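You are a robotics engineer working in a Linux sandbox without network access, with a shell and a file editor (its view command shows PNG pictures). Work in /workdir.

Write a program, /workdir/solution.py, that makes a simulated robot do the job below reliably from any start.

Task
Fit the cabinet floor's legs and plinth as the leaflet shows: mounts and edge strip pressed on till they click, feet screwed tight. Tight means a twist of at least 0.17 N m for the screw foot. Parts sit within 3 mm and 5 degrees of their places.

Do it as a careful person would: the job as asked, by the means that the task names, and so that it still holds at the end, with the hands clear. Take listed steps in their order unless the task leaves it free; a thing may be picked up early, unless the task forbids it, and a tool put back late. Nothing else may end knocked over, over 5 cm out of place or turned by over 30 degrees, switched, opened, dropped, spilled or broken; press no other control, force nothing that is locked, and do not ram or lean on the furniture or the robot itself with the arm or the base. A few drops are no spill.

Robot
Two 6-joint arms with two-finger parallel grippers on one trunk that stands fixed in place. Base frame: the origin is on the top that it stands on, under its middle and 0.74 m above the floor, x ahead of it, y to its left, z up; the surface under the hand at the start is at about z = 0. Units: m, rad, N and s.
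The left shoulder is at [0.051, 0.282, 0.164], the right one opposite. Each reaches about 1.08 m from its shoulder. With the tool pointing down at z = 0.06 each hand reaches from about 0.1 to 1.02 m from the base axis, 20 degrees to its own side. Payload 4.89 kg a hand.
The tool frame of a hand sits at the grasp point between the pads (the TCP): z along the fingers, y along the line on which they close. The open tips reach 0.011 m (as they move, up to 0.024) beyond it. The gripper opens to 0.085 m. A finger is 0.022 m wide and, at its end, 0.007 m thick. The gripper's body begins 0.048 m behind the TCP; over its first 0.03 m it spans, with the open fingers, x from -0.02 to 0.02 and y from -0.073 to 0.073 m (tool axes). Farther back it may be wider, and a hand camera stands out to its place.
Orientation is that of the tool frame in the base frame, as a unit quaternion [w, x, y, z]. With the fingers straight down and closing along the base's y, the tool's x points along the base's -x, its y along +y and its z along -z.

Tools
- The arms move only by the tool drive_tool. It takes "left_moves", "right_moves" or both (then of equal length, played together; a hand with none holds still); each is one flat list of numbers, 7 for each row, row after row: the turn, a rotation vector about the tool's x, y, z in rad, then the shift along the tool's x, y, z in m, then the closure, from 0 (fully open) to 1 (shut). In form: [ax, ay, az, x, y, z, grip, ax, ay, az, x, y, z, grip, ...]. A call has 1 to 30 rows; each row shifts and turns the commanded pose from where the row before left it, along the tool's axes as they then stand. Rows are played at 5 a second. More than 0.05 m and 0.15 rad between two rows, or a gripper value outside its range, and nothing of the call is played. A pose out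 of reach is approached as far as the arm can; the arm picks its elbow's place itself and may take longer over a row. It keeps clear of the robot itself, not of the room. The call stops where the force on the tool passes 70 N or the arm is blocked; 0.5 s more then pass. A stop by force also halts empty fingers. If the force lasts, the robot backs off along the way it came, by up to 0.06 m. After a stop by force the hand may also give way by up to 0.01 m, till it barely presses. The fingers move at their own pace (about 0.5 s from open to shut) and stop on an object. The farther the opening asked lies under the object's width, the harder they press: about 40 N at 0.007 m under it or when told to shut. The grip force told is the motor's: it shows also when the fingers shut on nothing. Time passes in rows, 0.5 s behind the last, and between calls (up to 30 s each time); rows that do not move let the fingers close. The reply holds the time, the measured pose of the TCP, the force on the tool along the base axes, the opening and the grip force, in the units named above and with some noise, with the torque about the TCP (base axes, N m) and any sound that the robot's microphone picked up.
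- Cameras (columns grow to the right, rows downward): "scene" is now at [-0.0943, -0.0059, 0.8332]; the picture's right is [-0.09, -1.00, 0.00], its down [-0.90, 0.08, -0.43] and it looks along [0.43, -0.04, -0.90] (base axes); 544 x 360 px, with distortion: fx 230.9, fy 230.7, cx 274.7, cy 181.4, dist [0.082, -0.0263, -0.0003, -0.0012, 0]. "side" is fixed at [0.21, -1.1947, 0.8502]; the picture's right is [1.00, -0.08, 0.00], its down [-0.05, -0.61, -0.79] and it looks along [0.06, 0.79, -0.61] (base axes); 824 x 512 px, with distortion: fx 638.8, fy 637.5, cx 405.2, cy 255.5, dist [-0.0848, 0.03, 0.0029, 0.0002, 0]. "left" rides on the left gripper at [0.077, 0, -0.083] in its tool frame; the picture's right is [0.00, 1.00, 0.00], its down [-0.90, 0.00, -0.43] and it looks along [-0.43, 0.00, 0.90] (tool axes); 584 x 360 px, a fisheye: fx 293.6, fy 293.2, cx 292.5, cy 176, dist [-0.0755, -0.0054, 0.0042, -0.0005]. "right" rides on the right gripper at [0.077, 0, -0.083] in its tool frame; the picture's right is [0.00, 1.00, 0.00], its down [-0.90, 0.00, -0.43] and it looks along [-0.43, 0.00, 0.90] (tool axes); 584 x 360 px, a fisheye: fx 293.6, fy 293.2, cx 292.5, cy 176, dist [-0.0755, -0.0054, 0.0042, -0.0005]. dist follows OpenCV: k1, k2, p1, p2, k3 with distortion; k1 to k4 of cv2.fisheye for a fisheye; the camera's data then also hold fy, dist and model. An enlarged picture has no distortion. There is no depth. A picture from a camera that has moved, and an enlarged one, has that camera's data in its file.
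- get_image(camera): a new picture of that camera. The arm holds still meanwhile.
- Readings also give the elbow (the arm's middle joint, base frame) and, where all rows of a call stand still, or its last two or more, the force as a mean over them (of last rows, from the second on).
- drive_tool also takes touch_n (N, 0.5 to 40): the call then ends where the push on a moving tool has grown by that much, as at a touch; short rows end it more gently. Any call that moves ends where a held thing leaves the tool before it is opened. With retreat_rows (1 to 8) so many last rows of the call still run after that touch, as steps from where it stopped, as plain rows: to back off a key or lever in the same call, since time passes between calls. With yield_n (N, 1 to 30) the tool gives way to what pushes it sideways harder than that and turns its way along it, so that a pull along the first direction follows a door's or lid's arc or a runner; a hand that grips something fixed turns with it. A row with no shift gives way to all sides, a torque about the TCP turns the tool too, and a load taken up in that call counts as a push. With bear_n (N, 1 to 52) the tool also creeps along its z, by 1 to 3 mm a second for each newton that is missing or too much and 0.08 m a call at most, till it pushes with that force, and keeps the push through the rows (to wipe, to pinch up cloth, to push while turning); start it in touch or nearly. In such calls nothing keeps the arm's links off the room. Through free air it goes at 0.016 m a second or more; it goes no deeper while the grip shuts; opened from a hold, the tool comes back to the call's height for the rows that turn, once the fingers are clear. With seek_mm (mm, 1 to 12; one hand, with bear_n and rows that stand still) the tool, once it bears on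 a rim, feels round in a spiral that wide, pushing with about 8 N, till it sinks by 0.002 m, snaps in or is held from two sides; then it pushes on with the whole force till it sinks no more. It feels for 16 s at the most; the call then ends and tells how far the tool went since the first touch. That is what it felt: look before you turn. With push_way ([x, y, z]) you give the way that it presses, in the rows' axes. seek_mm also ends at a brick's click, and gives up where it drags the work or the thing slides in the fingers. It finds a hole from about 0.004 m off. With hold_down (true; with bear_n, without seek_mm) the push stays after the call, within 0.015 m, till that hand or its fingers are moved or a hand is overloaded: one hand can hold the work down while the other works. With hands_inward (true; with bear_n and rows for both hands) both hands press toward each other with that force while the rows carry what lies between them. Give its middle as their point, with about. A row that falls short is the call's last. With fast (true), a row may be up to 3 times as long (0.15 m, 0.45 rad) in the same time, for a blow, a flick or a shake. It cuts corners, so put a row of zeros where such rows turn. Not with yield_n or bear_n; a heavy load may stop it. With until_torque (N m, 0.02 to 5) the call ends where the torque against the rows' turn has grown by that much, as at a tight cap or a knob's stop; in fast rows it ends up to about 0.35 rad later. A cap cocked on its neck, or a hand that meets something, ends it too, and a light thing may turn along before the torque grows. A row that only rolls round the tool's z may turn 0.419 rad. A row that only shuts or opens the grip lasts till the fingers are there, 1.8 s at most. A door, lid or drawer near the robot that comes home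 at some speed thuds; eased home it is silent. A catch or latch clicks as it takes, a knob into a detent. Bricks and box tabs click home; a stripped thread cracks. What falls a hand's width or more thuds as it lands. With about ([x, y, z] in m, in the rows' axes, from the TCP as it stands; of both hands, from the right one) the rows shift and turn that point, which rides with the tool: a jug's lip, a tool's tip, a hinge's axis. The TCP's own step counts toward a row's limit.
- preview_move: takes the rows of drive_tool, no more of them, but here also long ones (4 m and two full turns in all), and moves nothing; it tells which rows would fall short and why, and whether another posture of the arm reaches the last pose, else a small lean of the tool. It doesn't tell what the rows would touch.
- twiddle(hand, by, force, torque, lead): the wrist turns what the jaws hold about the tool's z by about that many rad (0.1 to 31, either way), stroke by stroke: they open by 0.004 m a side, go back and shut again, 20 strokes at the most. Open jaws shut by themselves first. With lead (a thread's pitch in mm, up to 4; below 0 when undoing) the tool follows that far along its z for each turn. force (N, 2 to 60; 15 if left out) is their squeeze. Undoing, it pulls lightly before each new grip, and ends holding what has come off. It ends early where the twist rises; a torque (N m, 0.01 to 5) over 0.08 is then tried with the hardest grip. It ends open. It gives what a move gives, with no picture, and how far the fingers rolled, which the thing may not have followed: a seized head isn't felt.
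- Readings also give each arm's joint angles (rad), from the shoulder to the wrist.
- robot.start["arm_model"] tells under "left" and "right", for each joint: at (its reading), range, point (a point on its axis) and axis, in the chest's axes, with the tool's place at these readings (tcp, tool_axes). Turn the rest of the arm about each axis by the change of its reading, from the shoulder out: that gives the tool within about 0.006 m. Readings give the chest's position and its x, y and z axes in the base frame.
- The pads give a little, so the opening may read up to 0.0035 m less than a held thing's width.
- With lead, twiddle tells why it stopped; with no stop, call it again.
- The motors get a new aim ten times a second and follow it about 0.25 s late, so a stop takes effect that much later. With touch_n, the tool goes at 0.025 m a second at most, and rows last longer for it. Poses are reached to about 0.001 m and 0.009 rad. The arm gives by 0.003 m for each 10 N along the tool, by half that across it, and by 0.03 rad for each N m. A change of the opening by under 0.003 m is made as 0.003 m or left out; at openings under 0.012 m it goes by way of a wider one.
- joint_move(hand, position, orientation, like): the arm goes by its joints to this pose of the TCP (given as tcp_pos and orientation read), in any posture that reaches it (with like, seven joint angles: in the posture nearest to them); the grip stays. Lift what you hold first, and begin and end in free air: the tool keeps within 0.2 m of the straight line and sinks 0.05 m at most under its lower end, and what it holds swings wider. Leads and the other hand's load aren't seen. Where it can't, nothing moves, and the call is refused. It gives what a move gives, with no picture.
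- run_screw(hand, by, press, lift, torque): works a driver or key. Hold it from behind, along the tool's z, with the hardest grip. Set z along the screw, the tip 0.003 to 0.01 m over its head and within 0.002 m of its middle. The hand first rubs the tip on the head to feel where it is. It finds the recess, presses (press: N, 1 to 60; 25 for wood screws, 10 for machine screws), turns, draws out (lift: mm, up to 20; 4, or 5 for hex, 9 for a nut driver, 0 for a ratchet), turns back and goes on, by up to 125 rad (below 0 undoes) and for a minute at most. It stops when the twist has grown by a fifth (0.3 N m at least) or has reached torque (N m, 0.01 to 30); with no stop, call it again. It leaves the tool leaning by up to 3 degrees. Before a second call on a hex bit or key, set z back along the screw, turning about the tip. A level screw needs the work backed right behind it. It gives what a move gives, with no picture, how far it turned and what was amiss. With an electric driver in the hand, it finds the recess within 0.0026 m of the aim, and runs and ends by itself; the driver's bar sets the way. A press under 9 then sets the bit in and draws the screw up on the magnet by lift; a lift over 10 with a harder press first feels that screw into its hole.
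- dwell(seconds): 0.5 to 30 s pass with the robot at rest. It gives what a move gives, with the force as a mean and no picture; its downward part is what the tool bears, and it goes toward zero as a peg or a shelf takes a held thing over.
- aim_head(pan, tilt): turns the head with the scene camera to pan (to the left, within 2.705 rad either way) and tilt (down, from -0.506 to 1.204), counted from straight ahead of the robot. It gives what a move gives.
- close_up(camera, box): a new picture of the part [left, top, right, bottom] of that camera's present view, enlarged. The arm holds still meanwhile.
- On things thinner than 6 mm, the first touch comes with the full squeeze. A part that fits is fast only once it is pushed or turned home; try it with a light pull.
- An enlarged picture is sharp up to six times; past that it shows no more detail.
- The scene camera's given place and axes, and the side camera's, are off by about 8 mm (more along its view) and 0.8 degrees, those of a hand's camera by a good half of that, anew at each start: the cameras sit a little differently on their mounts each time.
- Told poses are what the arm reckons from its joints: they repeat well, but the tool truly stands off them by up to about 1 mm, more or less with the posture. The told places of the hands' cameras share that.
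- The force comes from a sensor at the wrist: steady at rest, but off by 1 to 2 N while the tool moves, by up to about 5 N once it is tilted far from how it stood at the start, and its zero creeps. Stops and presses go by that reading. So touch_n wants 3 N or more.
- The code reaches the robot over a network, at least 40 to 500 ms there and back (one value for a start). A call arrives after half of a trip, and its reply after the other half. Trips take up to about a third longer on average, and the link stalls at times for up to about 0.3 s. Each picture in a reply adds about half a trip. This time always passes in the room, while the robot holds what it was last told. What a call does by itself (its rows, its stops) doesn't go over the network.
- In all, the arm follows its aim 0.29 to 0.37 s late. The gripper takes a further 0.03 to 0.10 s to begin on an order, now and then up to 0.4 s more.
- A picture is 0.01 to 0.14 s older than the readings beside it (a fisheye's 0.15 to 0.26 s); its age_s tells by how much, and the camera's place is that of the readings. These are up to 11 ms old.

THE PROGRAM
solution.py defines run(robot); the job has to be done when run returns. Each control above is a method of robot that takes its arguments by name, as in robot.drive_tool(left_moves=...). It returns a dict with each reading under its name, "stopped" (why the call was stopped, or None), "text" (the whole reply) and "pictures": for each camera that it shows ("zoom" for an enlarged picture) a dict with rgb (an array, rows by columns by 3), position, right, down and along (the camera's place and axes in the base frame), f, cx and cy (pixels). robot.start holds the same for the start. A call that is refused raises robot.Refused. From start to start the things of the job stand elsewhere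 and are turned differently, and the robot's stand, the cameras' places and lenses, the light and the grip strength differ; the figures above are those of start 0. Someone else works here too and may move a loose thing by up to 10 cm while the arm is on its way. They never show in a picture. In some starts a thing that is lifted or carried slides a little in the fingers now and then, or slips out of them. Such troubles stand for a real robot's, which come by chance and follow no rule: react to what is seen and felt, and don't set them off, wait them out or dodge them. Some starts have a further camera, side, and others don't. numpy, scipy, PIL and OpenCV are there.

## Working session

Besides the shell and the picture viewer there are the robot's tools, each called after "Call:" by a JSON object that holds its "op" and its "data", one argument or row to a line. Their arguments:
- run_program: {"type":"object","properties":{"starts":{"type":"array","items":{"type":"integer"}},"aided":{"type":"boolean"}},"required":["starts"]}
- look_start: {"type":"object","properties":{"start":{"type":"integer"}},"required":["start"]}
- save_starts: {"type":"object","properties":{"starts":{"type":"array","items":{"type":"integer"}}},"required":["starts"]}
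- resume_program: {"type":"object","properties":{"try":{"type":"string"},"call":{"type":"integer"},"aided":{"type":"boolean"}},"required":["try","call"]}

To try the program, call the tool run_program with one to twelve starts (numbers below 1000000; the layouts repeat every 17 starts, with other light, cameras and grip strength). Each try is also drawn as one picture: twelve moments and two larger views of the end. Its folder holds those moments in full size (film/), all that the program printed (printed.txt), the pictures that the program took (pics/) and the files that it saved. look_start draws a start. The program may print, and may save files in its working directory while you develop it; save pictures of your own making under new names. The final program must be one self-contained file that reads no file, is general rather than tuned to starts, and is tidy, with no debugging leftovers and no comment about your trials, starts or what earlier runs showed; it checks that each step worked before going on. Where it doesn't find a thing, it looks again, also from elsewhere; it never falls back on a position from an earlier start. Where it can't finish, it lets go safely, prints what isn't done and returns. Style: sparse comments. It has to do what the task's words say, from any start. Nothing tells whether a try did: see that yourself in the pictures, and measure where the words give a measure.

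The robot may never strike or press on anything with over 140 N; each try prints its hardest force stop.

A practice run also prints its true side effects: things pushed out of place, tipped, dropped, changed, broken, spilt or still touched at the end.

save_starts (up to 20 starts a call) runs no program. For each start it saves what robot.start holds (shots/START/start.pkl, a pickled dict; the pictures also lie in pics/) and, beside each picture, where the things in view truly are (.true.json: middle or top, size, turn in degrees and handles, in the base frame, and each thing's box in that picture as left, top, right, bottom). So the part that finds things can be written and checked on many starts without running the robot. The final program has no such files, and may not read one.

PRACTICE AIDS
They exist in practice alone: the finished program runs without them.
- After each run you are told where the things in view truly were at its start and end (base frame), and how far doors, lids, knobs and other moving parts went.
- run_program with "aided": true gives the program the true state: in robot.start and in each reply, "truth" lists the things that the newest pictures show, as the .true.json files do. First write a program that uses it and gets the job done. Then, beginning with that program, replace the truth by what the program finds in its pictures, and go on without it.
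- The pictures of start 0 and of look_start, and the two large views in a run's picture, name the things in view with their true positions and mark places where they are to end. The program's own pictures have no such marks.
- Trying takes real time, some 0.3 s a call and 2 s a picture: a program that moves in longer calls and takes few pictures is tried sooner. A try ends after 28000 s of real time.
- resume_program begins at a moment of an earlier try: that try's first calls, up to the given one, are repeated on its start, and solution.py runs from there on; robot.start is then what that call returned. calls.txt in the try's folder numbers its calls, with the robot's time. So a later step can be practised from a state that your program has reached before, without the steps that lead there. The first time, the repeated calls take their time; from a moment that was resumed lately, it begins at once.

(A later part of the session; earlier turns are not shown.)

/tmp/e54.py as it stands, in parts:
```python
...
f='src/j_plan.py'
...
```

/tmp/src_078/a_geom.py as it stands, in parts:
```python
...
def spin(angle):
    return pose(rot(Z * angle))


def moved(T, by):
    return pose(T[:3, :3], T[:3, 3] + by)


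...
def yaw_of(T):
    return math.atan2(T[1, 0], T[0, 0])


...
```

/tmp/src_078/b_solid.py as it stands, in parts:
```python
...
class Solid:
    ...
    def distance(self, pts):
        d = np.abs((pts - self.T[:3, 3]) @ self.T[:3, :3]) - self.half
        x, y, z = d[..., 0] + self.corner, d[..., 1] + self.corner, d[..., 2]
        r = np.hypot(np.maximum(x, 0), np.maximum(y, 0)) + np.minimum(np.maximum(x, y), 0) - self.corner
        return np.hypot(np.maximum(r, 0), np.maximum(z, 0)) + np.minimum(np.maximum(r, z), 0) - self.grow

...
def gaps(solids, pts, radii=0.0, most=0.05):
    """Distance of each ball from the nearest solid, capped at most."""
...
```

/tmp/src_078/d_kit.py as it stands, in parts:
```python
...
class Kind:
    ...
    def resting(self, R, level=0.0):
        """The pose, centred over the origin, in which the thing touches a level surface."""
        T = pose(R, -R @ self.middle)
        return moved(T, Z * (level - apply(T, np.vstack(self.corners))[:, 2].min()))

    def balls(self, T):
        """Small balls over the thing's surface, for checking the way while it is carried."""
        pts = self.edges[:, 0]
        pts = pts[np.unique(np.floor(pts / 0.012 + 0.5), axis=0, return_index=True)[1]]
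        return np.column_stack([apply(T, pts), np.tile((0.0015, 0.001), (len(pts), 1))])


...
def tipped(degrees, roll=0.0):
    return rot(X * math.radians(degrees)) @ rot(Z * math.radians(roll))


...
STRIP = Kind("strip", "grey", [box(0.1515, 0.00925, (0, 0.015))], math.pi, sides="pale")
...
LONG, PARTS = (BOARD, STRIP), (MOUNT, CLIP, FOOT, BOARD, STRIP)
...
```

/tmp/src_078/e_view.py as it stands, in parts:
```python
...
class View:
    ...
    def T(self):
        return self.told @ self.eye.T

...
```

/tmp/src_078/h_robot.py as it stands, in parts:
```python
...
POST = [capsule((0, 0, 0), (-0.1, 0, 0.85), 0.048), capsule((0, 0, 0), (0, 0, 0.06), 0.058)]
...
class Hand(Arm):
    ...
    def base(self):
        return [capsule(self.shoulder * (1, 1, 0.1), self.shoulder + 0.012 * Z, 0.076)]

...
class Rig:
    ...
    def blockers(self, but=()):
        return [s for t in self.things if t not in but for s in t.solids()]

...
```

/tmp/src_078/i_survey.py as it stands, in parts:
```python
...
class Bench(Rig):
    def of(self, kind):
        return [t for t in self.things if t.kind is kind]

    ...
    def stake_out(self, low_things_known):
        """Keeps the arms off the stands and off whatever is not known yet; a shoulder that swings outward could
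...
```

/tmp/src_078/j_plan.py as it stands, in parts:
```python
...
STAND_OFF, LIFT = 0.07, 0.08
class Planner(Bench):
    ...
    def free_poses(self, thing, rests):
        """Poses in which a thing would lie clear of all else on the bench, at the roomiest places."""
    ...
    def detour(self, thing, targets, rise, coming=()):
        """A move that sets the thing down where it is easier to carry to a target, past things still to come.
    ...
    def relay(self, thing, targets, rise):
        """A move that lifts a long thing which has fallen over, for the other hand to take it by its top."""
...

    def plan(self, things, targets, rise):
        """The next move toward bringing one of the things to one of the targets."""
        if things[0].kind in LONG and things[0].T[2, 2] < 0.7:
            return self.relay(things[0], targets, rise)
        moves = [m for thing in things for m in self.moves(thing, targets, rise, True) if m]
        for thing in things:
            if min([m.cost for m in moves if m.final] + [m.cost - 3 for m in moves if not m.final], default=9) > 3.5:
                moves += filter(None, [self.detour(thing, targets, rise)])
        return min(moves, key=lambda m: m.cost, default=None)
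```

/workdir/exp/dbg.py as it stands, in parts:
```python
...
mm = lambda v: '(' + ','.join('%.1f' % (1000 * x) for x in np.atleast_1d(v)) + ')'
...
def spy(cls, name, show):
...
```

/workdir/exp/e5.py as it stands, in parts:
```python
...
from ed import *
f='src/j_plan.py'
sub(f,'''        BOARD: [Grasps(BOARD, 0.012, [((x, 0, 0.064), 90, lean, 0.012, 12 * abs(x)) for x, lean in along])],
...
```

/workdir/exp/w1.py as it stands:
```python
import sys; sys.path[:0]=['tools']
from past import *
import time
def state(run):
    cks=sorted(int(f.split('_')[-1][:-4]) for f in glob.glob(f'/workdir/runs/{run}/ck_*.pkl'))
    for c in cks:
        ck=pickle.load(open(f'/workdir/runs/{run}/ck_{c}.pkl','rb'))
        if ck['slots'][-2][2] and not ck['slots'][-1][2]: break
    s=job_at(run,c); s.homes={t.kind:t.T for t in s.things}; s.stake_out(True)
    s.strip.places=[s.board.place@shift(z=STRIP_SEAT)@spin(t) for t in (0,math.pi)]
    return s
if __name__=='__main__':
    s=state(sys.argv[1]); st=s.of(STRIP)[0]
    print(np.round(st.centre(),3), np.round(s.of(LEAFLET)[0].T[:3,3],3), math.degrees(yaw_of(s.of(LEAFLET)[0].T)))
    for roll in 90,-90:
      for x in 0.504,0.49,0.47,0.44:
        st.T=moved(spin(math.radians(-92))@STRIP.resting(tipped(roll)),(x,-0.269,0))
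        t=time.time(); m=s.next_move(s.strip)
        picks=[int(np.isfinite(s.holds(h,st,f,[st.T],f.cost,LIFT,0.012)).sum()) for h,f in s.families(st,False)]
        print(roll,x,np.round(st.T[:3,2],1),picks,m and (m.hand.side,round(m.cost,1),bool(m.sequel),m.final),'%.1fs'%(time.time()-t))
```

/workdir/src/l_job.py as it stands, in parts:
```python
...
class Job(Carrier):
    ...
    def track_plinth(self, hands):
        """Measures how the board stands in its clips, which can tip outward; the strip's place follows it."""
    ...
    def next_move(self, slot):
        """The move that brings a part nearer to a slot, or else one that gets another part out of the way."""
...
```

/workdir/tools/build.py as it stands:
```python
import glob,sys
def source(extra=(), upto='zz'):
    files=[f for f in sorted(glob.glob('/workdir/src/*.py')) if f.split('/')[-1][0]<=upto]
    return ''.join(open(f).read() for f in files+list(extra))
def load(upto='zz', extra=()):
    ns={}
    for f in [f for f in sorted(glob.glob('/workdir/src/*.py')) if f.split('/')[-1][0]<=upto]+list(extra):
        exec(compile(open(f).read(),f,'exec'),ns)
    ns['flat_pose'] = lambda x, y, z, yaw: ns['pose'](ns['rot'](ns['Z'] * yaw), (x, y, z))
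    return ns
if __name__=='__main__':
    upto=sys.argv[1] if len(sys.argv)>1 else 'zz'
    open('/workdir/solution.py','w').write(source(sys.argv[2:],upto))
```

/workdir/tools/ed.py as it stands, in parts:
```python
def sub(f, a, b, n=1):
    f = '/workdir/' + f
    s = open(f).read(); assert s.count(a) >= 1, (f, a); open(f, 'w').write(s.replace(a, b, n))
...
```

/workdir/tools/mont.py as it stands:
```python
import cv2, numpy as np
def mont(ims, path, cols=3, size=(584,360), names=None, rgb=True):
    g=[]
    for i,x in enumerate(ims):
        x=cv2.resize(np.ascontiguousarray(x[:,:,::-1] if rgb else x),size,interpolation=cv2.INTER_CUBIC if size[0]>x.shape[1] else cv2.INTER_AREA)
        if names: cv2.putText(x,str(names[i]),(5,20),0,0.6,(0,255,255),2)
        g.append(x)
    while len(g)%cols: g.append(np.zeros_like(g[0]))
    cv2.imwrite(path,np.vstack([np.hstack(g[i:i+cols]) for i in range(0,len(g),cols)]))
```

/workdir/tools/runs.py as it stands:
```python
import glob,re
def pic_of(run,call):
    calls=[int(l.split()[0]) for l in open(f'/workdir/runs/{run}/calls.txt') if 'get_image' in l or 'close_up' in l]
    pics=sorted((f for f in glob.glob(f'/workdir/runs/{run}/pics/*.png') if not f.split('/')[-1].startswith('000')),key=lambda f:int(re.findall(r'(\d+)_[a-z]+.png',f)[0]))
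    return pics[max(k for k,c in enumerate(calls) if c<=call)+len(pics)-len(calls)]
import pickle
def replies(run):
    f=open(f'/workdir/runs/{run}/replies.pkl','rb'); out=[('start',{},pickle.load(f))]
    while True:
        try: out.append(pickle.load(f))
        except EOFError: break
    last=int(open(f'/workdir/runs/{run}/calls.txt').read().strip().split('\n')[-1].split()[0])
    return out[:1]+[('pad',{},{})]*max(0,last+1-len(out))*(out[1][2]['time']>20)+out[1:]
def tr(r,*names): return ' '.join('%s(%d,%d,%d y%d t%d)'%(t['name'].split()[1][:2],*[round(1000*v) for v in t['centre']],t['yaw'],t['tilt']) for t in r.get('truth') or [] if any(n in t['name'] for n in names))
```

```bash
cd /workdir && python - <<'E'
import sys; sys.path[:0]=['tools']
from ed import sub
sub('src/j_plan.py','''    def plan(self, things, targets, rise):
        """The next move toward bringing one of the things to one of the targets."""
        if things[0].kind in LONG and things[0].T[2, 2] < 0.7:
            return self.relay(things[0], targets, rise)
''','''    def stand_up(self, thing):
        """A relay that leaves the fallen thing upright on the bench."""
        poses = self.free_poses(thing, thing.kind.stable)
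        move = self.relay(thing, poses, LIFT) if poses else None
        if move:
            move.sequel.final = False
        return move

    def plan(self, things, targets, rise):
        """The next move toward bringing one of the things to one of the targets."""
        first = things[0]
        if first.kind in LONG and first.T[2, 2] < 0.7:
            return self.relay(first, targets, rise) or self.stand_up(first) or self.detour(first, targets, rise)
''')
E
cat > exp/w4.py <<'E'
import sys,json; sys.path[:0]=['tools','exp']
from w1 import *
import collections
runs=['057_start119','080_start239','057_start121','057_start122','057_start123','057_start124','057_start125','057_start126','057_start127','057_start128','057_start129','057_start130','056_start114','056_start115','056_start116','056_start117','056_start118']
rng=np.random.default_rng(1); tot=collections.Counter()
for L in map(int,sys.argv[1:]):
    s=state(runs[L]); st=s.of(STRIP)[0]; T0=st.T.copy(); out=''; t0=time.time()
    solids=s.blockers([st])+s.fixtures+POST+[b for h in s.hands for b in h.base()]
    n=0
    while n<14:
        roll=[90,-90,180][n%3]; near=n<7
        c=T0[:3,3]*(1,1,0)+np.r_[rng.normal(size=2)*(0.015 if near else 0.1),0]
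        st.T=moved(spin(yaw_of(T0)+rng.normal()*(0.06 if near else 0.6))@STRIP.resting(tipped(roll)),c)
        pts=STRIP.balls(st.T)[:,:3]
        if gaps(solids,pts+0.002*Z).min()<0.0 or s.top.distance(pts).max()>-0.01:
            n+=rng.random()<0.01; continue
        n+=1
        m=s.next_move(s.strip)
        k='-' if not m else 'o' if m.thing is not st else 'R' if m.sequel and m.sequel.final else 'S' if m.sequel else 'd'
        out+=k; tot[k]+=1
    print(L,out,'%.0fs'%(time.time()-t0),flush=True)
print(tot)
E
(OMP_NUM_THREADS=1 timeout 280 python exp/w4.py 0 1 2 3 4 5 6 7 8 > /tmp/a.txt 2>&1 &  OMP_NUM_THREADS=1 timeout 280 python exp/w4.py 9 10 11 12 13 14 15 16 > /tmp/b.txt 2>&1; wait); cat /tmp/a.txt /tmp/b.txt
```

```text
0 RRRRRRRRR-RRRR 6s
1 RRRRRRRRRRRRRR 4s
2 RRRRRRRRRRRRR 8s
3 RRRRRRRRRR-RR- 7s
4 RRRRRRRRRRRRR 7s
5 RRRRRRRRRRRRRR 8s
6 RRRRRRRRRRRRRR 7s
7 RRRRRRRRRRRRRR 7s
8 RRRRRRRRRRRRRR 7s
Counter({'R': 121, '-': 3})
9 RRRRRRRRRRRRR 7s
10 RRRRRRRRRRRRR 6s
11 RRRRRRRRRRRRRR 8s
12 RRRRRRRRRRRRRR 8s
13 RRRRRRRRRRRRRR 7s
14 RRR-RRRRRRRdRR 7s
15 RRRRRRRRRRRRRR 8s
16 RRRRRRRR-RRR-R 7s
Counter({'R': 106, '-': 3, 'd': 1})
```

```bash
cd /workdir && python - <<'E'
import glob,pickle
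run='080_start239'
for c in sorted(int(f.split('_')[-1][:-4]) for f in glob.glob(f'runs/{run}/ck_*.pkl')):
    ck=pickle.load(open(f'runs/{run}/ck_{c}.pkl','rb'))
    if ck['slots'][-2][2] and not ck['slots'][-1][2]:
        print(c); open('exp/resume.txt','w').write(f'/workdir/runs/{run}/ck_{c}.pkl'); break
E
cat > exp/x_stand.py <<'E'

_run2, _restore, _relay = run, restore, Planner.relay
Planner.relay = lambda s, thing, targets, rise: _relay(s, thing, targets, rise) if rise == LIFT else None
spy(Job, 'stand_up', lambda s, m, t: 'NONE' if not m else '%s then to %s' % (m.hand.side, mm(m.sequel.target[:3, 3])))
def run(robot):
    global restore
    real = {k: v for k, v in robot.start.items() if k.startswith(('left_', 'right_'))}
    def restore(s, ck):
        _restore(s, ck); s.state.update(real); s.stake_out(True)
        for h in s.hands: h.opening = h.gap
        s.of(STRIP)[0].doubted = True
        s.track_plinth(s.hands)
    Job.free_strip = lambda s: None
    _run2(robot)
E
python tools/build.py zz exp/dbg.py exp/x_stand.py; sed -n 1,55p src/h_robot.py
```

```text
488


# ---------------------------------------------------------------- moving the hands

class Setback(Exception):
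    """A step went wrong; the job can go on after a fresh look."""


class NoWay(Setback):
    pass


GIVE = np.array([0.00015, 0.00015, 0.0003])
POST = [capsule((0, 0, 0), (-0.1, 0, 0.85), 0.048), capsule((0, 0, 0), (0, 0, 0.06), 0.058)]
ROOM = POST + [box(3, 3, (-1, 0)), box((-1, -0.38), 3, (0, 2))]


class Hand(Arm):
    def __init__(self, side, robot, state):
        super().__init__(side, state)
        self.side, self.robot, self.state = side, robot, state
        self.eye, self.opening = Eye(), FULL_GAP
        self.load = self.hold = self.origin = self.other = self.aim = self.exit = None
        self.tare, self.failures = np.zeros((2, 3)), []

    def reading(self, name):
        return np.array(self.state[f"{self.side}_{name}"], float)

    @property
    def T(self):
        return pose(Rotation.from_quat(np.roll(self.reading("orientation"), -1)).as_matrix(), self.reading("tcp_pos"))

    @property
    def q(self):
        return np.delete(self.reading("joint angles"), 2)

    @property
    def gap(self):
        return float(self.reading("finger_gap"))

    def balls(self):
        if self.load:
            return np.vstack([hand_balls(self.gap), self.load.kind.balls(self.hold)])
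        return hand_balls(self.opening)

    def effort(self, q):
        return np.abs((q - self.q) * (1, 1, 0.8, 0.6, 0.6, 0.5)).sum(-1)

    def occupied(self, q):
        """The solids of the arm and of what it holds."""
        return self.body(q) + ([s.at(self.tool(q) @ self.hold) for s in self.load.kind.solids] if self.load else [])

    def base(self):
        return [capsule(self.shoulder * (1, 1, 0.1), self.shoulder + 0.012 * Z, 0.076)]
```

Call:
{"op": "resume_program", "data": {
  "try": "079_start239",
  "call": 536,
  "aided": true
}}

```text
start 239: the program ran to its end; ended at 1877 s after 405 calls; force stops 0; side effects: none; picture: runs/081_start239/film.png
truly, at the start (base frame, m): cabinet floor panel middle [0.228, -0.171, 0.012], turned -13.0 degrees; plinth clip middle [0.479, 0.163, 0.015], turned 53.0 degrees; plinth clip middle [0.513, -0.504, 0.015], turned -83.0 degrees; plinth board middle [0.34, 0.06, 0.047], turned 0.0 degrees; leg mount middle [0.344, 0.301, 0.02], turned 1.0 degrees; screw foot middle [0.108, 0.225, 0.028], turned 17.0 degrees; leg mount middle [0.298, -0.362, 0.02], turned 89.0 degrees; screw foot middle [0.192, -0.579, 0.028], turned 51.0 degrees; leg mount middle [0.444, 0.28, 0.02], turned -171.0 degrees; screw foot middle [0.196, 0.158, 0.028], turned 142.0 degrees; leg mount middle [0.195, -0.359, 0.02], turned -73.0 degrees; screw foot middle [0.343, -0.594, 0.028], turned 52.0 degrees; plinth edge strip middle [0.488, -0.268, 0.008], turned -92.0 degrees; leaflet middle [0.633, -0.103, 0.133], turned -89.0 degrees; taped screw carton middle [0.71, -0.7, 0.03], turned -98.0 degrees
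truly, at the end (base frame, m): cabinet floor panel middle [0.229, -0.17, 0.012], turned -13.0 degrees; plinth clip middle [0.316, -0.26, 0.041], turned -14.0 degrees; plinth clip middle [0.111, -0.212, 0.041], turned -14.0 degrees; plinth board middle [0.208, -0.26, 0.069], turned -13.0 degrees; leg mount middle [0.138, -0.096, 0.041], turned -14.0 degrees; screw foot middle [0.138, -0.096, 0.083], turned 15.0 degrees; leg mount middle [0.319, -0.245, 0.041], turned -14.0 degrees; screw foot middle [0.114, -0.197, 0.083], turned -108.0 degrees; leg mount middle [0.342, -0.143, 0.041], turned -14.0 degrees; screw foot middle [0.342, -0.143, 0.083], turned 110.0 degrees; leg mount middle [0.115, -0.197, 0.041], turned 166.0 degrees; screw foot middle [0.319, -0.245, 0.083], turned -150.0 degrees; plinth edge strip middle [0.208, -0.26, 0.103], turned 167.0 degrees
Setback: the fingers met something on the way to a strip
Setback: the fingers met something on the way to a strip
Setback: the fingers met something on the way to a strip
Setback: the fingers met something on the way to a strip
Setback: a strip did not go in
All parts are fitted.
```

```bash
cd /workdir && python tools/build.py; grep -av "^ *[0-9]* #[0-9]*      \|follow_panel\|look " runs/081_start239/log.txt | cut -c1-190 | head -90
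```

```text
 1117 #492 track_plinth 0.96 err (0.0,0.4,0.4) yaw -0.2 tilt 6.0/6 off (-0.7,0.9,-0.6) lean 6.1 
 1124 #496 track_plinth 0.96 err (0.2,-0.1,0.5) yaw -0.1 tilt 6.0/6 off (-0.7,0.8,-0.8) lean 6.0 
 1124 #496 fill ======== mount True loose 0 
 1129 #499 track_plinth 0.95 err (0.1,0.0,0.5) yaw -0.1 tilt 6.1/6 off (-0.6,0.9,-1.0) lean 6.1 
 1129 #499 fill ======== mount True loose 0 
 1134 #502 track_plinth 0.95 err (0.0,0.1,0.4) yaw -0.1 tilt 6.1/6 off (-0.8,0.9,-1.0) lean 6.2 
 1134 #502 fill ======== mount True loose 0 
 1139 #505 track_plinth 0.95 err (0.1,0.0,0.2) yaw -0.1 tilt 6.2/6 off (-0.7,1.0,-1.0) lean 6.2 
 1139 #505 fill ======== mount True loose 0 
 1144 #508 track_plinth 0.94 err (-0.1,0.1,0.5) yaw -0.1 tilt 6.1/6 off (-0.7,0.9,-0.9) lean 6.1 
 1144 #508 fill ======== clip True loose 0 
 1149 #511 track_plinth 0.95 err (-0.2,0.4,0.1) yaw -0.1 tilt 6.3/6 off (-0.7,0.9,-1.0) lean 6.2 
 1149 #511 fill ======== clip True loose 0 
 1154 #514 track_plinth 0.96 err (-0.4,0.1,-0.0) yaw -0.1 tilt 6.3/6 off (-0.8,1.0,-1.2) lean 6.2 
 1154 #514 fill ======== foot True loose 0 
 1158 #517 track_plinth 0.95 err (-0.4,-0.1,0.1) yaw -0.1 tilt 6.4/6 off (-0.7,1.0,-1.1) lean 6.3 
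 1158 #517 fill ======== foot True loose 0 
 1163 #520 track_plinth 0.95 err (0.3,0.0,0.7) yaw -0.1 tilt 6.0/6 off (-0.4,0.8,-0.7) lean 6.0 
 1163 #520 fill ======== foot True loose 0 
 1168 #523 track_plinth 0.95 err (-0.1,0.4,0.5) yaw -0.1 tilt 6.1/6 off (-0.7,0.8,-0.7) lean 6.0 
 1168 #523 fill ======== foot True loose 0 
 1173 #526 track_plinth 0.94 err (-0.2,0.3,0.2) yaw -0.1 tilt 6.3/6 off (-0.6,0.9,-1.2) lean 6.3 
 1173 #526 fill ======== board True loose 0 
 1180 #530 review strip True err (0.0,0.7,-0.1) yaw -0.4 tilt 89.9/90 z [ 1. -0.  0.] 
 1180 #530 stand_up left then to (280.0,20.0,0.0) 
 1180 #530 next_move left strip (504.0,-268.3,8.9) cost 4.6 w15 lean 0,45 FINAL to (420.0,255.3,226.5) 
 1184 #532 inspect err (-0.0,0.7,-0.2) yaw -0.4 tilt 89.8/90 
 1194 #537 take True gap 14.7 
 1207 #539 watch from (-13.3,-314.4,24.8) in tool 
 1207 #541 check_hold 0.91 err (-0.3,-1.2,-0.5) yaw -0.1 tilt 45.2/47 hold (-62.1,19.3,7.5) 
 1207 #541 watch from (-13.4,-314.2,24.8) in tool 
 1207 #543 check_hold 0.91 err (-0.3,-1.3,-0.6) yaw -0.1 tilt 45.2/47 hold (-62.1,19.4,7.4) 
 1212 #546 check_hold 0.88 err (0.7,-1.6,-0.8) yaw -0.2 tilt 45.3/47 hold (-62.2,19.7,7.4) 
 1225 #553 check_hold 0.94 err (-0.2,-0.7,0.9) yaw 0.1 tilt 0.4/2 hold (0.7,0.4,28.1) 
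 1240 #562 review strip True err (-0.8,-1.3,1.3) yaw -0.1 tilt 179.4/180 z [-0. -0. -1.] [2.1s]
 1240 #562 inspect err (-0.8,-1.3,1.3) yaw -0.1 tilt 179.4/180 [2.3s]
 1240 #562 stand_up left then to (280.0,20.0,0.0) 
 1240 #562 next_move left strip (264.2,-5.3,12.3) cost 8.8 w18 lean 1,90 FINAL to (420.0,257.5,229.2) 
 1246 #564 inspect err (-0.9,-1.1,0.5) yaw -0.3 tilt 179.2/180 
 1254 #568 take True gap 18.9 
 1264 #570 watch from (15.1,-315.9,-10.0) in tool 
 1264 #572 check_hold 0.87 err (0.3,-0.7,-0.1) yaw 0.3 tilt 90.1/91 hold (-61.4,-0.2,-15.1) 
 1266 #573 watch from (13.2,-316.7,-9.8) in tool 
 1266 #575 check_hold 0.89 err (0.4,-0.8,-0.3) yaw 0.2 tilt 90.1/91 hold (-61.5,0.1,-15.1) 
 1276 #579 check_hold 0.89 err (0.2,-2.4,-0.3) yaw 0.4 tilt 90.1/91 hold (-61.2,0.1,-16.8) 
 1293 #587 check_hold 0.86 err (-0.7,0.6,0.3) yaw 0.3 tilt 0.5/0 hold (0.0,-0.5,29.8) 
 1307 #596 review strip True err (0.1,-1.0,-1.4) yaw -0.3 tilt 179.8/180 z [ 0. -0. -1.] 
 1307 #596 inspect err (0.1,-1.0,-1.4) yaw -0.3 tilt 179.8/180 
 1307 #596 stand_up left then to (280.0,20.0,0.0) 
 1307 #596 next_move left strip (264.1,-6.0,9.6) cost 9.0 w18 lean 0,90 FINAL to (420.0,257.5,229.2) 
 1317 #599 inspect err (-0.0,-0.4,-0.7) yaw -0.3 tilt 179.6/180 
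 1326 #603 take True gap 18.9 
 1338 #605 watch from (11.1,-315.5,-7.9) in tool 
 1338 #607 check_hold 0.86 err (-0.3,-0.6,-0.2) yaw 0.4 tilt 90.2/90 hold (61.9,0.0,-15.0) 
 1340 #608 watch from (11.3,-316.3,-8.2) in tool 
 1340 #610 check_hold 0.88 err (-0.3,-0.9,-0.4) yaw 0.4 tilt 90.2/90 hold (61.9,0.0,-15.2) 
 1350 #614 check_hold 0.83 err (-0.5,-2.2,-0.6) yaw 0.6 tilt 90.2/90 hold (61.6,-0.1,-16.7) 
 1364 #621 check_hold 0.90 err (0.1,-0.4,1.1) yaw -0.0 tilt 0.4/0 hold (0.5,0.3,28.5) 
 1376 #630 review strip True err (-0.2,-0.6,-1.4) yaw -0.1 tilt 179.9/180 z [-0. -0. -1.] 
 1376 #630 inspect err (-0.2,-0.6,-1.4) yaw -0.1 tilt 179.9/180 
 1376 #630 stand_up left then to (280.0,20.0,0.0) 
 1376 #630 next_move left strip (263.8,-5.6,9.6) cost 8.9 w18 lean 0,90 FINAL to (420.0,257.5,229.2) 
 1384 #633 inspect err (-0.1,-0.3,-0.7) yaw -0.2 tilt 179.7/180 
 1392 #637 take True gap 18.4 
 1403 #639 watch from (13.7,-316.4,-7.3) in tool 
 1403 #641 check_hold 0.84 err (0.2,-1.1,1.1) yaw 0.2 tilt 89.9/90 hold (61.8,0.4,-14.0) 
 1403 #641 watch from (13.4,-316.2,-8.0) in tool 
 1403 #643 check_hold 0.86 err (0.2,-1.2,1.3) yaw 0.2 tilt 89.9/90 hold (61.8,0.5,-14.1) 
 1413 #647 check_hold 0.79 err (0.3,-0.6,0.5) yaw 2.3 tilt 90.2/90 hold (61.0,0.3,-15.7) 
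 1431 #655 check_hold 0.86 err (-0.5,-0.2,-0.2) yaw -0.0 tilt 2.4/2 hold (-0.6,0.4,26.8) 
 1447 #665 review strip True err (-0.6,-1.3,-1.3) yaw 0.5 tilt 179.8/180 z [-0. -0. -1.] 
 1447 #665 inspect err (-0.6,-1.3,-1.3) yaw 0.5 tilt 179.8/180 
 1447 #665 stand_up left then to (280.0,20.0,0.0) 
 1447 #665 next_move left strip (263.4,-6.3,9.7) cost 9.0 w18 lean 0,90 FINAL to (420.0,257.5,229.2) 
 1457 #668 inspect err (-0.5,-1.0,-0.5) yaw 0.5 tilt 179.5/180 
 1466 #672 take True gap 18.9 
 1480 #675 watch from (13.2,-318.0,-5.9) in tool 
 1480 #677 check_hold 0.90 err (0.5,-0.5,-0.6) yaw -0.2 tilt 89.8/89 hold (-62.5,0.2,-14.6) 
 1480 #677 watch from (13.0,-318.1,-6.5) in tool 
 1480 #679 check_hold 0.89 err (0.6,-0.5,-0.6) yaw -0.2 tilt 89.8/89 hold (-62.5,0.2,-14.6) 
 1490 #683 check_hold 0.83 err (0.4,-1.3,-0.7) yaw -1.5 tilt 89.9/89 hold (-62.9,0.5,-13.9) 
 1504 #690 check_hold 0.86 err (-0.6,0.2,0.4) yaw -0.3 tilt 1.7/1 hold (-1.3,-0.3,28.7) 
 1512 #695 inspect err (0.1,0.3,-1.3) yaw 0.5 tilt 0.1/10 
 1512 #695 next_move left strip (280.1,20.3,7.7) cost 1.8 w18 lean 0,6 FINAL to (206.1,-263.6,94.0) 
 1522 #698 inspect err (0.1,0.5,-0.8) yaw 0.4 tilt 0.3/10 
 1527 #700 take SETBACK the fingers met something on the way to a strip
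 1536 #707 review strip True err (-0.3,0.1,0.0) yaw 0.3 tilt 0.2/10 z [-0.  0.  1.] [2.2s]
 1536 #707 next_move left strip (279.7,20.1,9.0) cost 1.6 w18 lean 0,6 FINAL to (206.1,-263.6,94.0) 
 1546 #710 inspect err (-0.1,0.3,0.1) yaw 0.3 tilt 0.4/10 
 1550 #712 take SETBACK the fingers met something on the way to a strip
```

```bash
cd /workdir && sed -i 's/; s.stake_out(True)$//' exp/x_stand.py && grep -n "_restore(s" exp/x_stand.py && python tools/build.py zz exp/dbg.py exp/x_stand.py && python - <<'E'
import sys; sys.path[:0]=['tools']
import glob,cv2
from mont import mont
fs=sorted(glob.glob('runs/081_start239/pics/*.png'),key=lambda f:int(f.split('/')[-1].split('_')[0]))
from runs import pic_of
calls=[int(l.split()[0]) for l in open('runs/081_start239/calls.txt') if 'get_image' in l]
base=min(int(l.split()[0]) for l in open('runs/081_start239/calls.txt'))
print(base,len(fs),len(calls))
sel=fs[30:42]
mont([cv2.imread(f)[:,:,::-1] for f in sel],'v/a.png',4,(400,246),[f.split('/')[-1] for f in sel])
E
```

```text
9:        _restore(s, ck); s.state.update(real)
1 143 273
```

View /workdir/v/a.png

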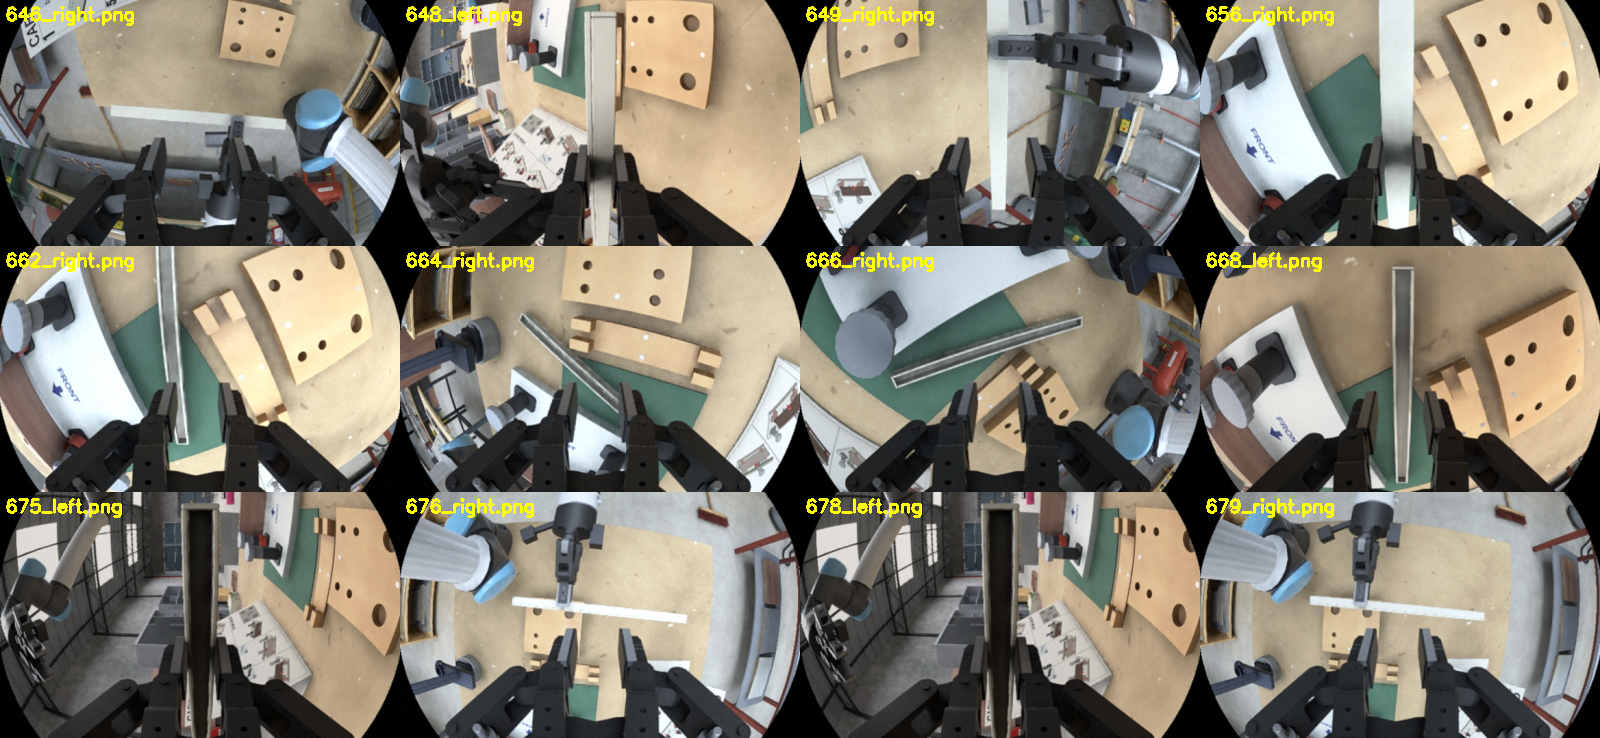

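Call:
{"op": "resume_program", "data": {
  "try": "079_start239",
  "call": 536,
  "aided": true
}}

```text
start 239: the program ran to its end; ended at 1412 s after 162 calls; force stops 0; side effects: none; picture: runs/082_start239/film.png
truly, at the start (base frame, m): cabinet floor panel middle [0.228, -0.171, 0.012], turned -13.0 degrees; plinth clip middle [0.479, 0.163, 0.015], turned 53.0 degrees; plinth clip middle [0.513, -0.504, 0.015], turned -83.0 degrees; plinth board middle [0.34, 0.06, 0.047], turned 0.0 degrees; leg mount middle [0.344, 0.301, 0.02], turned 1.0 degrees; screw foot middle [0.108, 0.225, 0.028], turned 17.0 degrees; leg mount middle [0.298, -0.362, 0.02], turned 89.0 degrees; screw foot middle [0.192, -0.579, 0.028], turned 51.0 degrees; leg mount middle [0.444, 0.28, 0.02], turned -171.0 degrees; screw foot middle [0.196, 0.158, 0.028], turned 142.0 degrees; leg mount middle [0.195, -0.359, 0.02], turned -73.0 degrees; screw foot middle [0.343, -0.594, 0.028], turned 52.0 degrees; plinth edge strip middle [0.488, -0.268, 0.008], turned -92.0 degrees; leaflet middle [0.633, -0.103, 0.133], turned -89.0 degrees; taped screw carton middle [0.71, -0.7, 0.03], turned -98.0 degrees
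truly, at the end (base frame, m): cabinet floor panel middle [0.227, -0.17, 0.012], turned -12.0 degrees; plinth clip middle [0.315, -0.258, 0.041], turned -13.0 degrees; plinth clip middle [0.11, -0.214, 0.041], turned -12.0 degrees; plinth board middle [0.206, -0.26, 0.069], turned -12.0 degrees; leg mount middle [0.135, -0.097, 0.041], turned -13.0 degrees; screw foot middle [0.135, -0.097, 0.083], turned 16.0 degrees; leg mount middle [0.319, -0.243, 0.041], turned -13.0 degrees; screw foot middle [0.113, -0.199, 0.083], turned -107.0 degrees; leg mount middle [0.34, -0.141, 0.041], turned -13.0 degrees; screw foot middle [0.34, -0.141, 0.083], turned 111.0 degrees; leg mount middle [0.113, -0.199, 0.041], turned 167.0 degrees; screw foot middle [0.319, -0.243, 0.083], turned -149.0 degrees; plinth edge strip middle [0.206, -0.26, 0.103], turned -12.0 degrees
All parts are fitted.
```

```bash
cd /workdir && python tools/build.py && grep -av "^ *[0-9]* #[0-9]*      \|follow_panel\|look \|watch\|====\|track_plinth" runs/082_start239/log.txt | cut -c1-170 | head -50
```

```text
 1178 #530 review strip True err (0.1,0.7,0.2) yaw -0.6 tilt 89.9/90 z [ 1. -0.  0.] 
 1178 #530 stand_up left then to (420.0,360.0,0.0) 
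 1178 #530 next_move left strip (504.1,-268.3,9.2) cost 4.6 w15 lean 0,45 FINAL to (420.0,255.3,226.5) 
 1183 #532 inspect err (-0.1,0.7,0.3) yaw -0.3 tilt 89.7/90 
 1191 #536 take True gap 14.7 
 1204 #540 check_hold 0.90 err (0.7,-0.7,-0.4) yaw 0.1 tilt 45.0/47 hold (-62.2,19.9,7.4) 
 1204 #542 check_hold 0.91 err (0.7,-0.6,-0.3) yaw 0.2 tilt 45.0/47 hold (-62.3,19.9,7.4) 
 1209 #545 check_hold 0.88 err (0.6,-1.0,-0.4) yaw 0.1 tilt 45.1/47 hold (-62.3,20.2,7.4) 
 1224 #553 check_hold 0.88 err (-0.3,-0.9,-0.0) yaw 0.3 tilt 0.4/2 hold (0.3,0.3,29.0) 
 1233 #558 inspect err (-0.9,-0.7,-0.6) yaw -0.2 tilt 0.2/0 
 1233 #558 next_move left strip (419.1,361.3,7.4) cost 1.8 w18 lean 0,6 FINAL to (205.9,-263.5,94.3) 
 1242 #561 inspect err (-0.6,-0.2,-0.6) yaw -0.2 tilt 0.4/0 
 1250 #565 take True gap 18.4 
 1264 #572 check_hold 0.89 err (5.2,-0.8,-0.6) yaw -0.5 tilt 6.6/7 hold (3.9,0.0,29.0) 
 1266 #575 check_hold 0.93 err (7.0,-1.9,-0.5) yaw -0.4 tilt 6.7/7 hold (5.9,-0.2,29.0) 
 1268 #578 check_hold 0.80 err (7.5,-1.5,-0.8) yaw 0.0 tilt 6.7/7 hold (6.8,-0.3,29.0) 
 1271 #581 check_hold 0.83 err (10.5,-2.6,-1.8) yaw 0.0 tilt 6.7/7 hold (9.3,-0.4,29.8) 
 1275 #583 lower (10.1) 
 1278 #585 cap False h (5.5) 
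 1302 #598 check_hold 0.86 err (5.9,-0.7,-0.7) yaw -0.3 tilt 7.0/7 hold (4.3,-0.3,29.0) 
 1305 #601 check_hold 0.94 err (6.7,-1.9,-0.9) yaw -0.3 tilt 7.1/7 hold (4.9,-0.3,28.9) 
 1309 #603 lower (10.4) 
 1330 #606 cap False h (4.0) 
 1358 #620 check_hold 0.91 err (2.9,-0.7,-1.3) yaw -0.1 tilt 7.8/8 hold (-0.3,-0.5,28.8) 
 1361 #623 check_hold 0.91 err (2.9,-0.7,0.2) yaw -0.0 tilt 6.8/7 hold (0.2,-0.4,28.0) 
 1365 #625 lower (9.4) 
 1371 #628 cap True h (0.0) 
 1393 #640 straighten F [-2.6  4.2  4. ] h (-0.4,-1.3,67.0) 
 1406 #648 true_up True fl(227,-170,12 t0) cl(315,-258,41 t0) cl(110,-214,41 t1) bo(206,-260,69 t1) mo(135,-97,41 t0) mo(319,-243,41 t0) mo(340,-141,41 t0) mo(113,-199,41
 1412 #650 finish loose 0 
 1412 #650 cpu 25.728731978
```

```bash
cd /workdir && python tools/build.py && diff /tmp/final_078.py solution.py; grep -n -i "open(\|pickle\|truth\|/workdir\|debug\|TODO" solution.py; awk 'length>120' solution.py | wc -l; python -c "import ast;ast.parse(open('solution.py').read())" && OMP_NUM_THREADS=1 timeout 100 python exp/smoke.py 1 2>&1 | tail -3; cp solution.py /tmp/final_083.py
```

```text
1629a1630,1637
>     def stand_up(self, thing):
>         """A relay that leaves the fallen thing upright on the bench."""
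>         poses = self.free_poses(thing, thing.kind.stable)
>         move = self.relay(thing, poses, LIFT) if poses else None
>         if move:
>             move.sequel.final = False
>         return move
> 
1632,1633c1640,1642
<         if things[0].kind in LONG and things[0].T[2, 2] < 0.7:
<             return self.relay(things[0], targets, rise)
---
>         first = things[0]
>         if first.kind in LONG and first.T[2, 2] < 0.7:
>             return self.relay(first, targets, rise) or self.stand_up(first) or self.detour(first, targets, rise)
0
m True 125/3s | m True 180/3s | m True 250/4s | m True 342/4s | c True 383/1s | c True 423/0s | f True 533/2s | f True 648/2s | f True 761/1s | f True 895/3s | b True 925/1s | s True 992/1s | end 998.4000000000515
```

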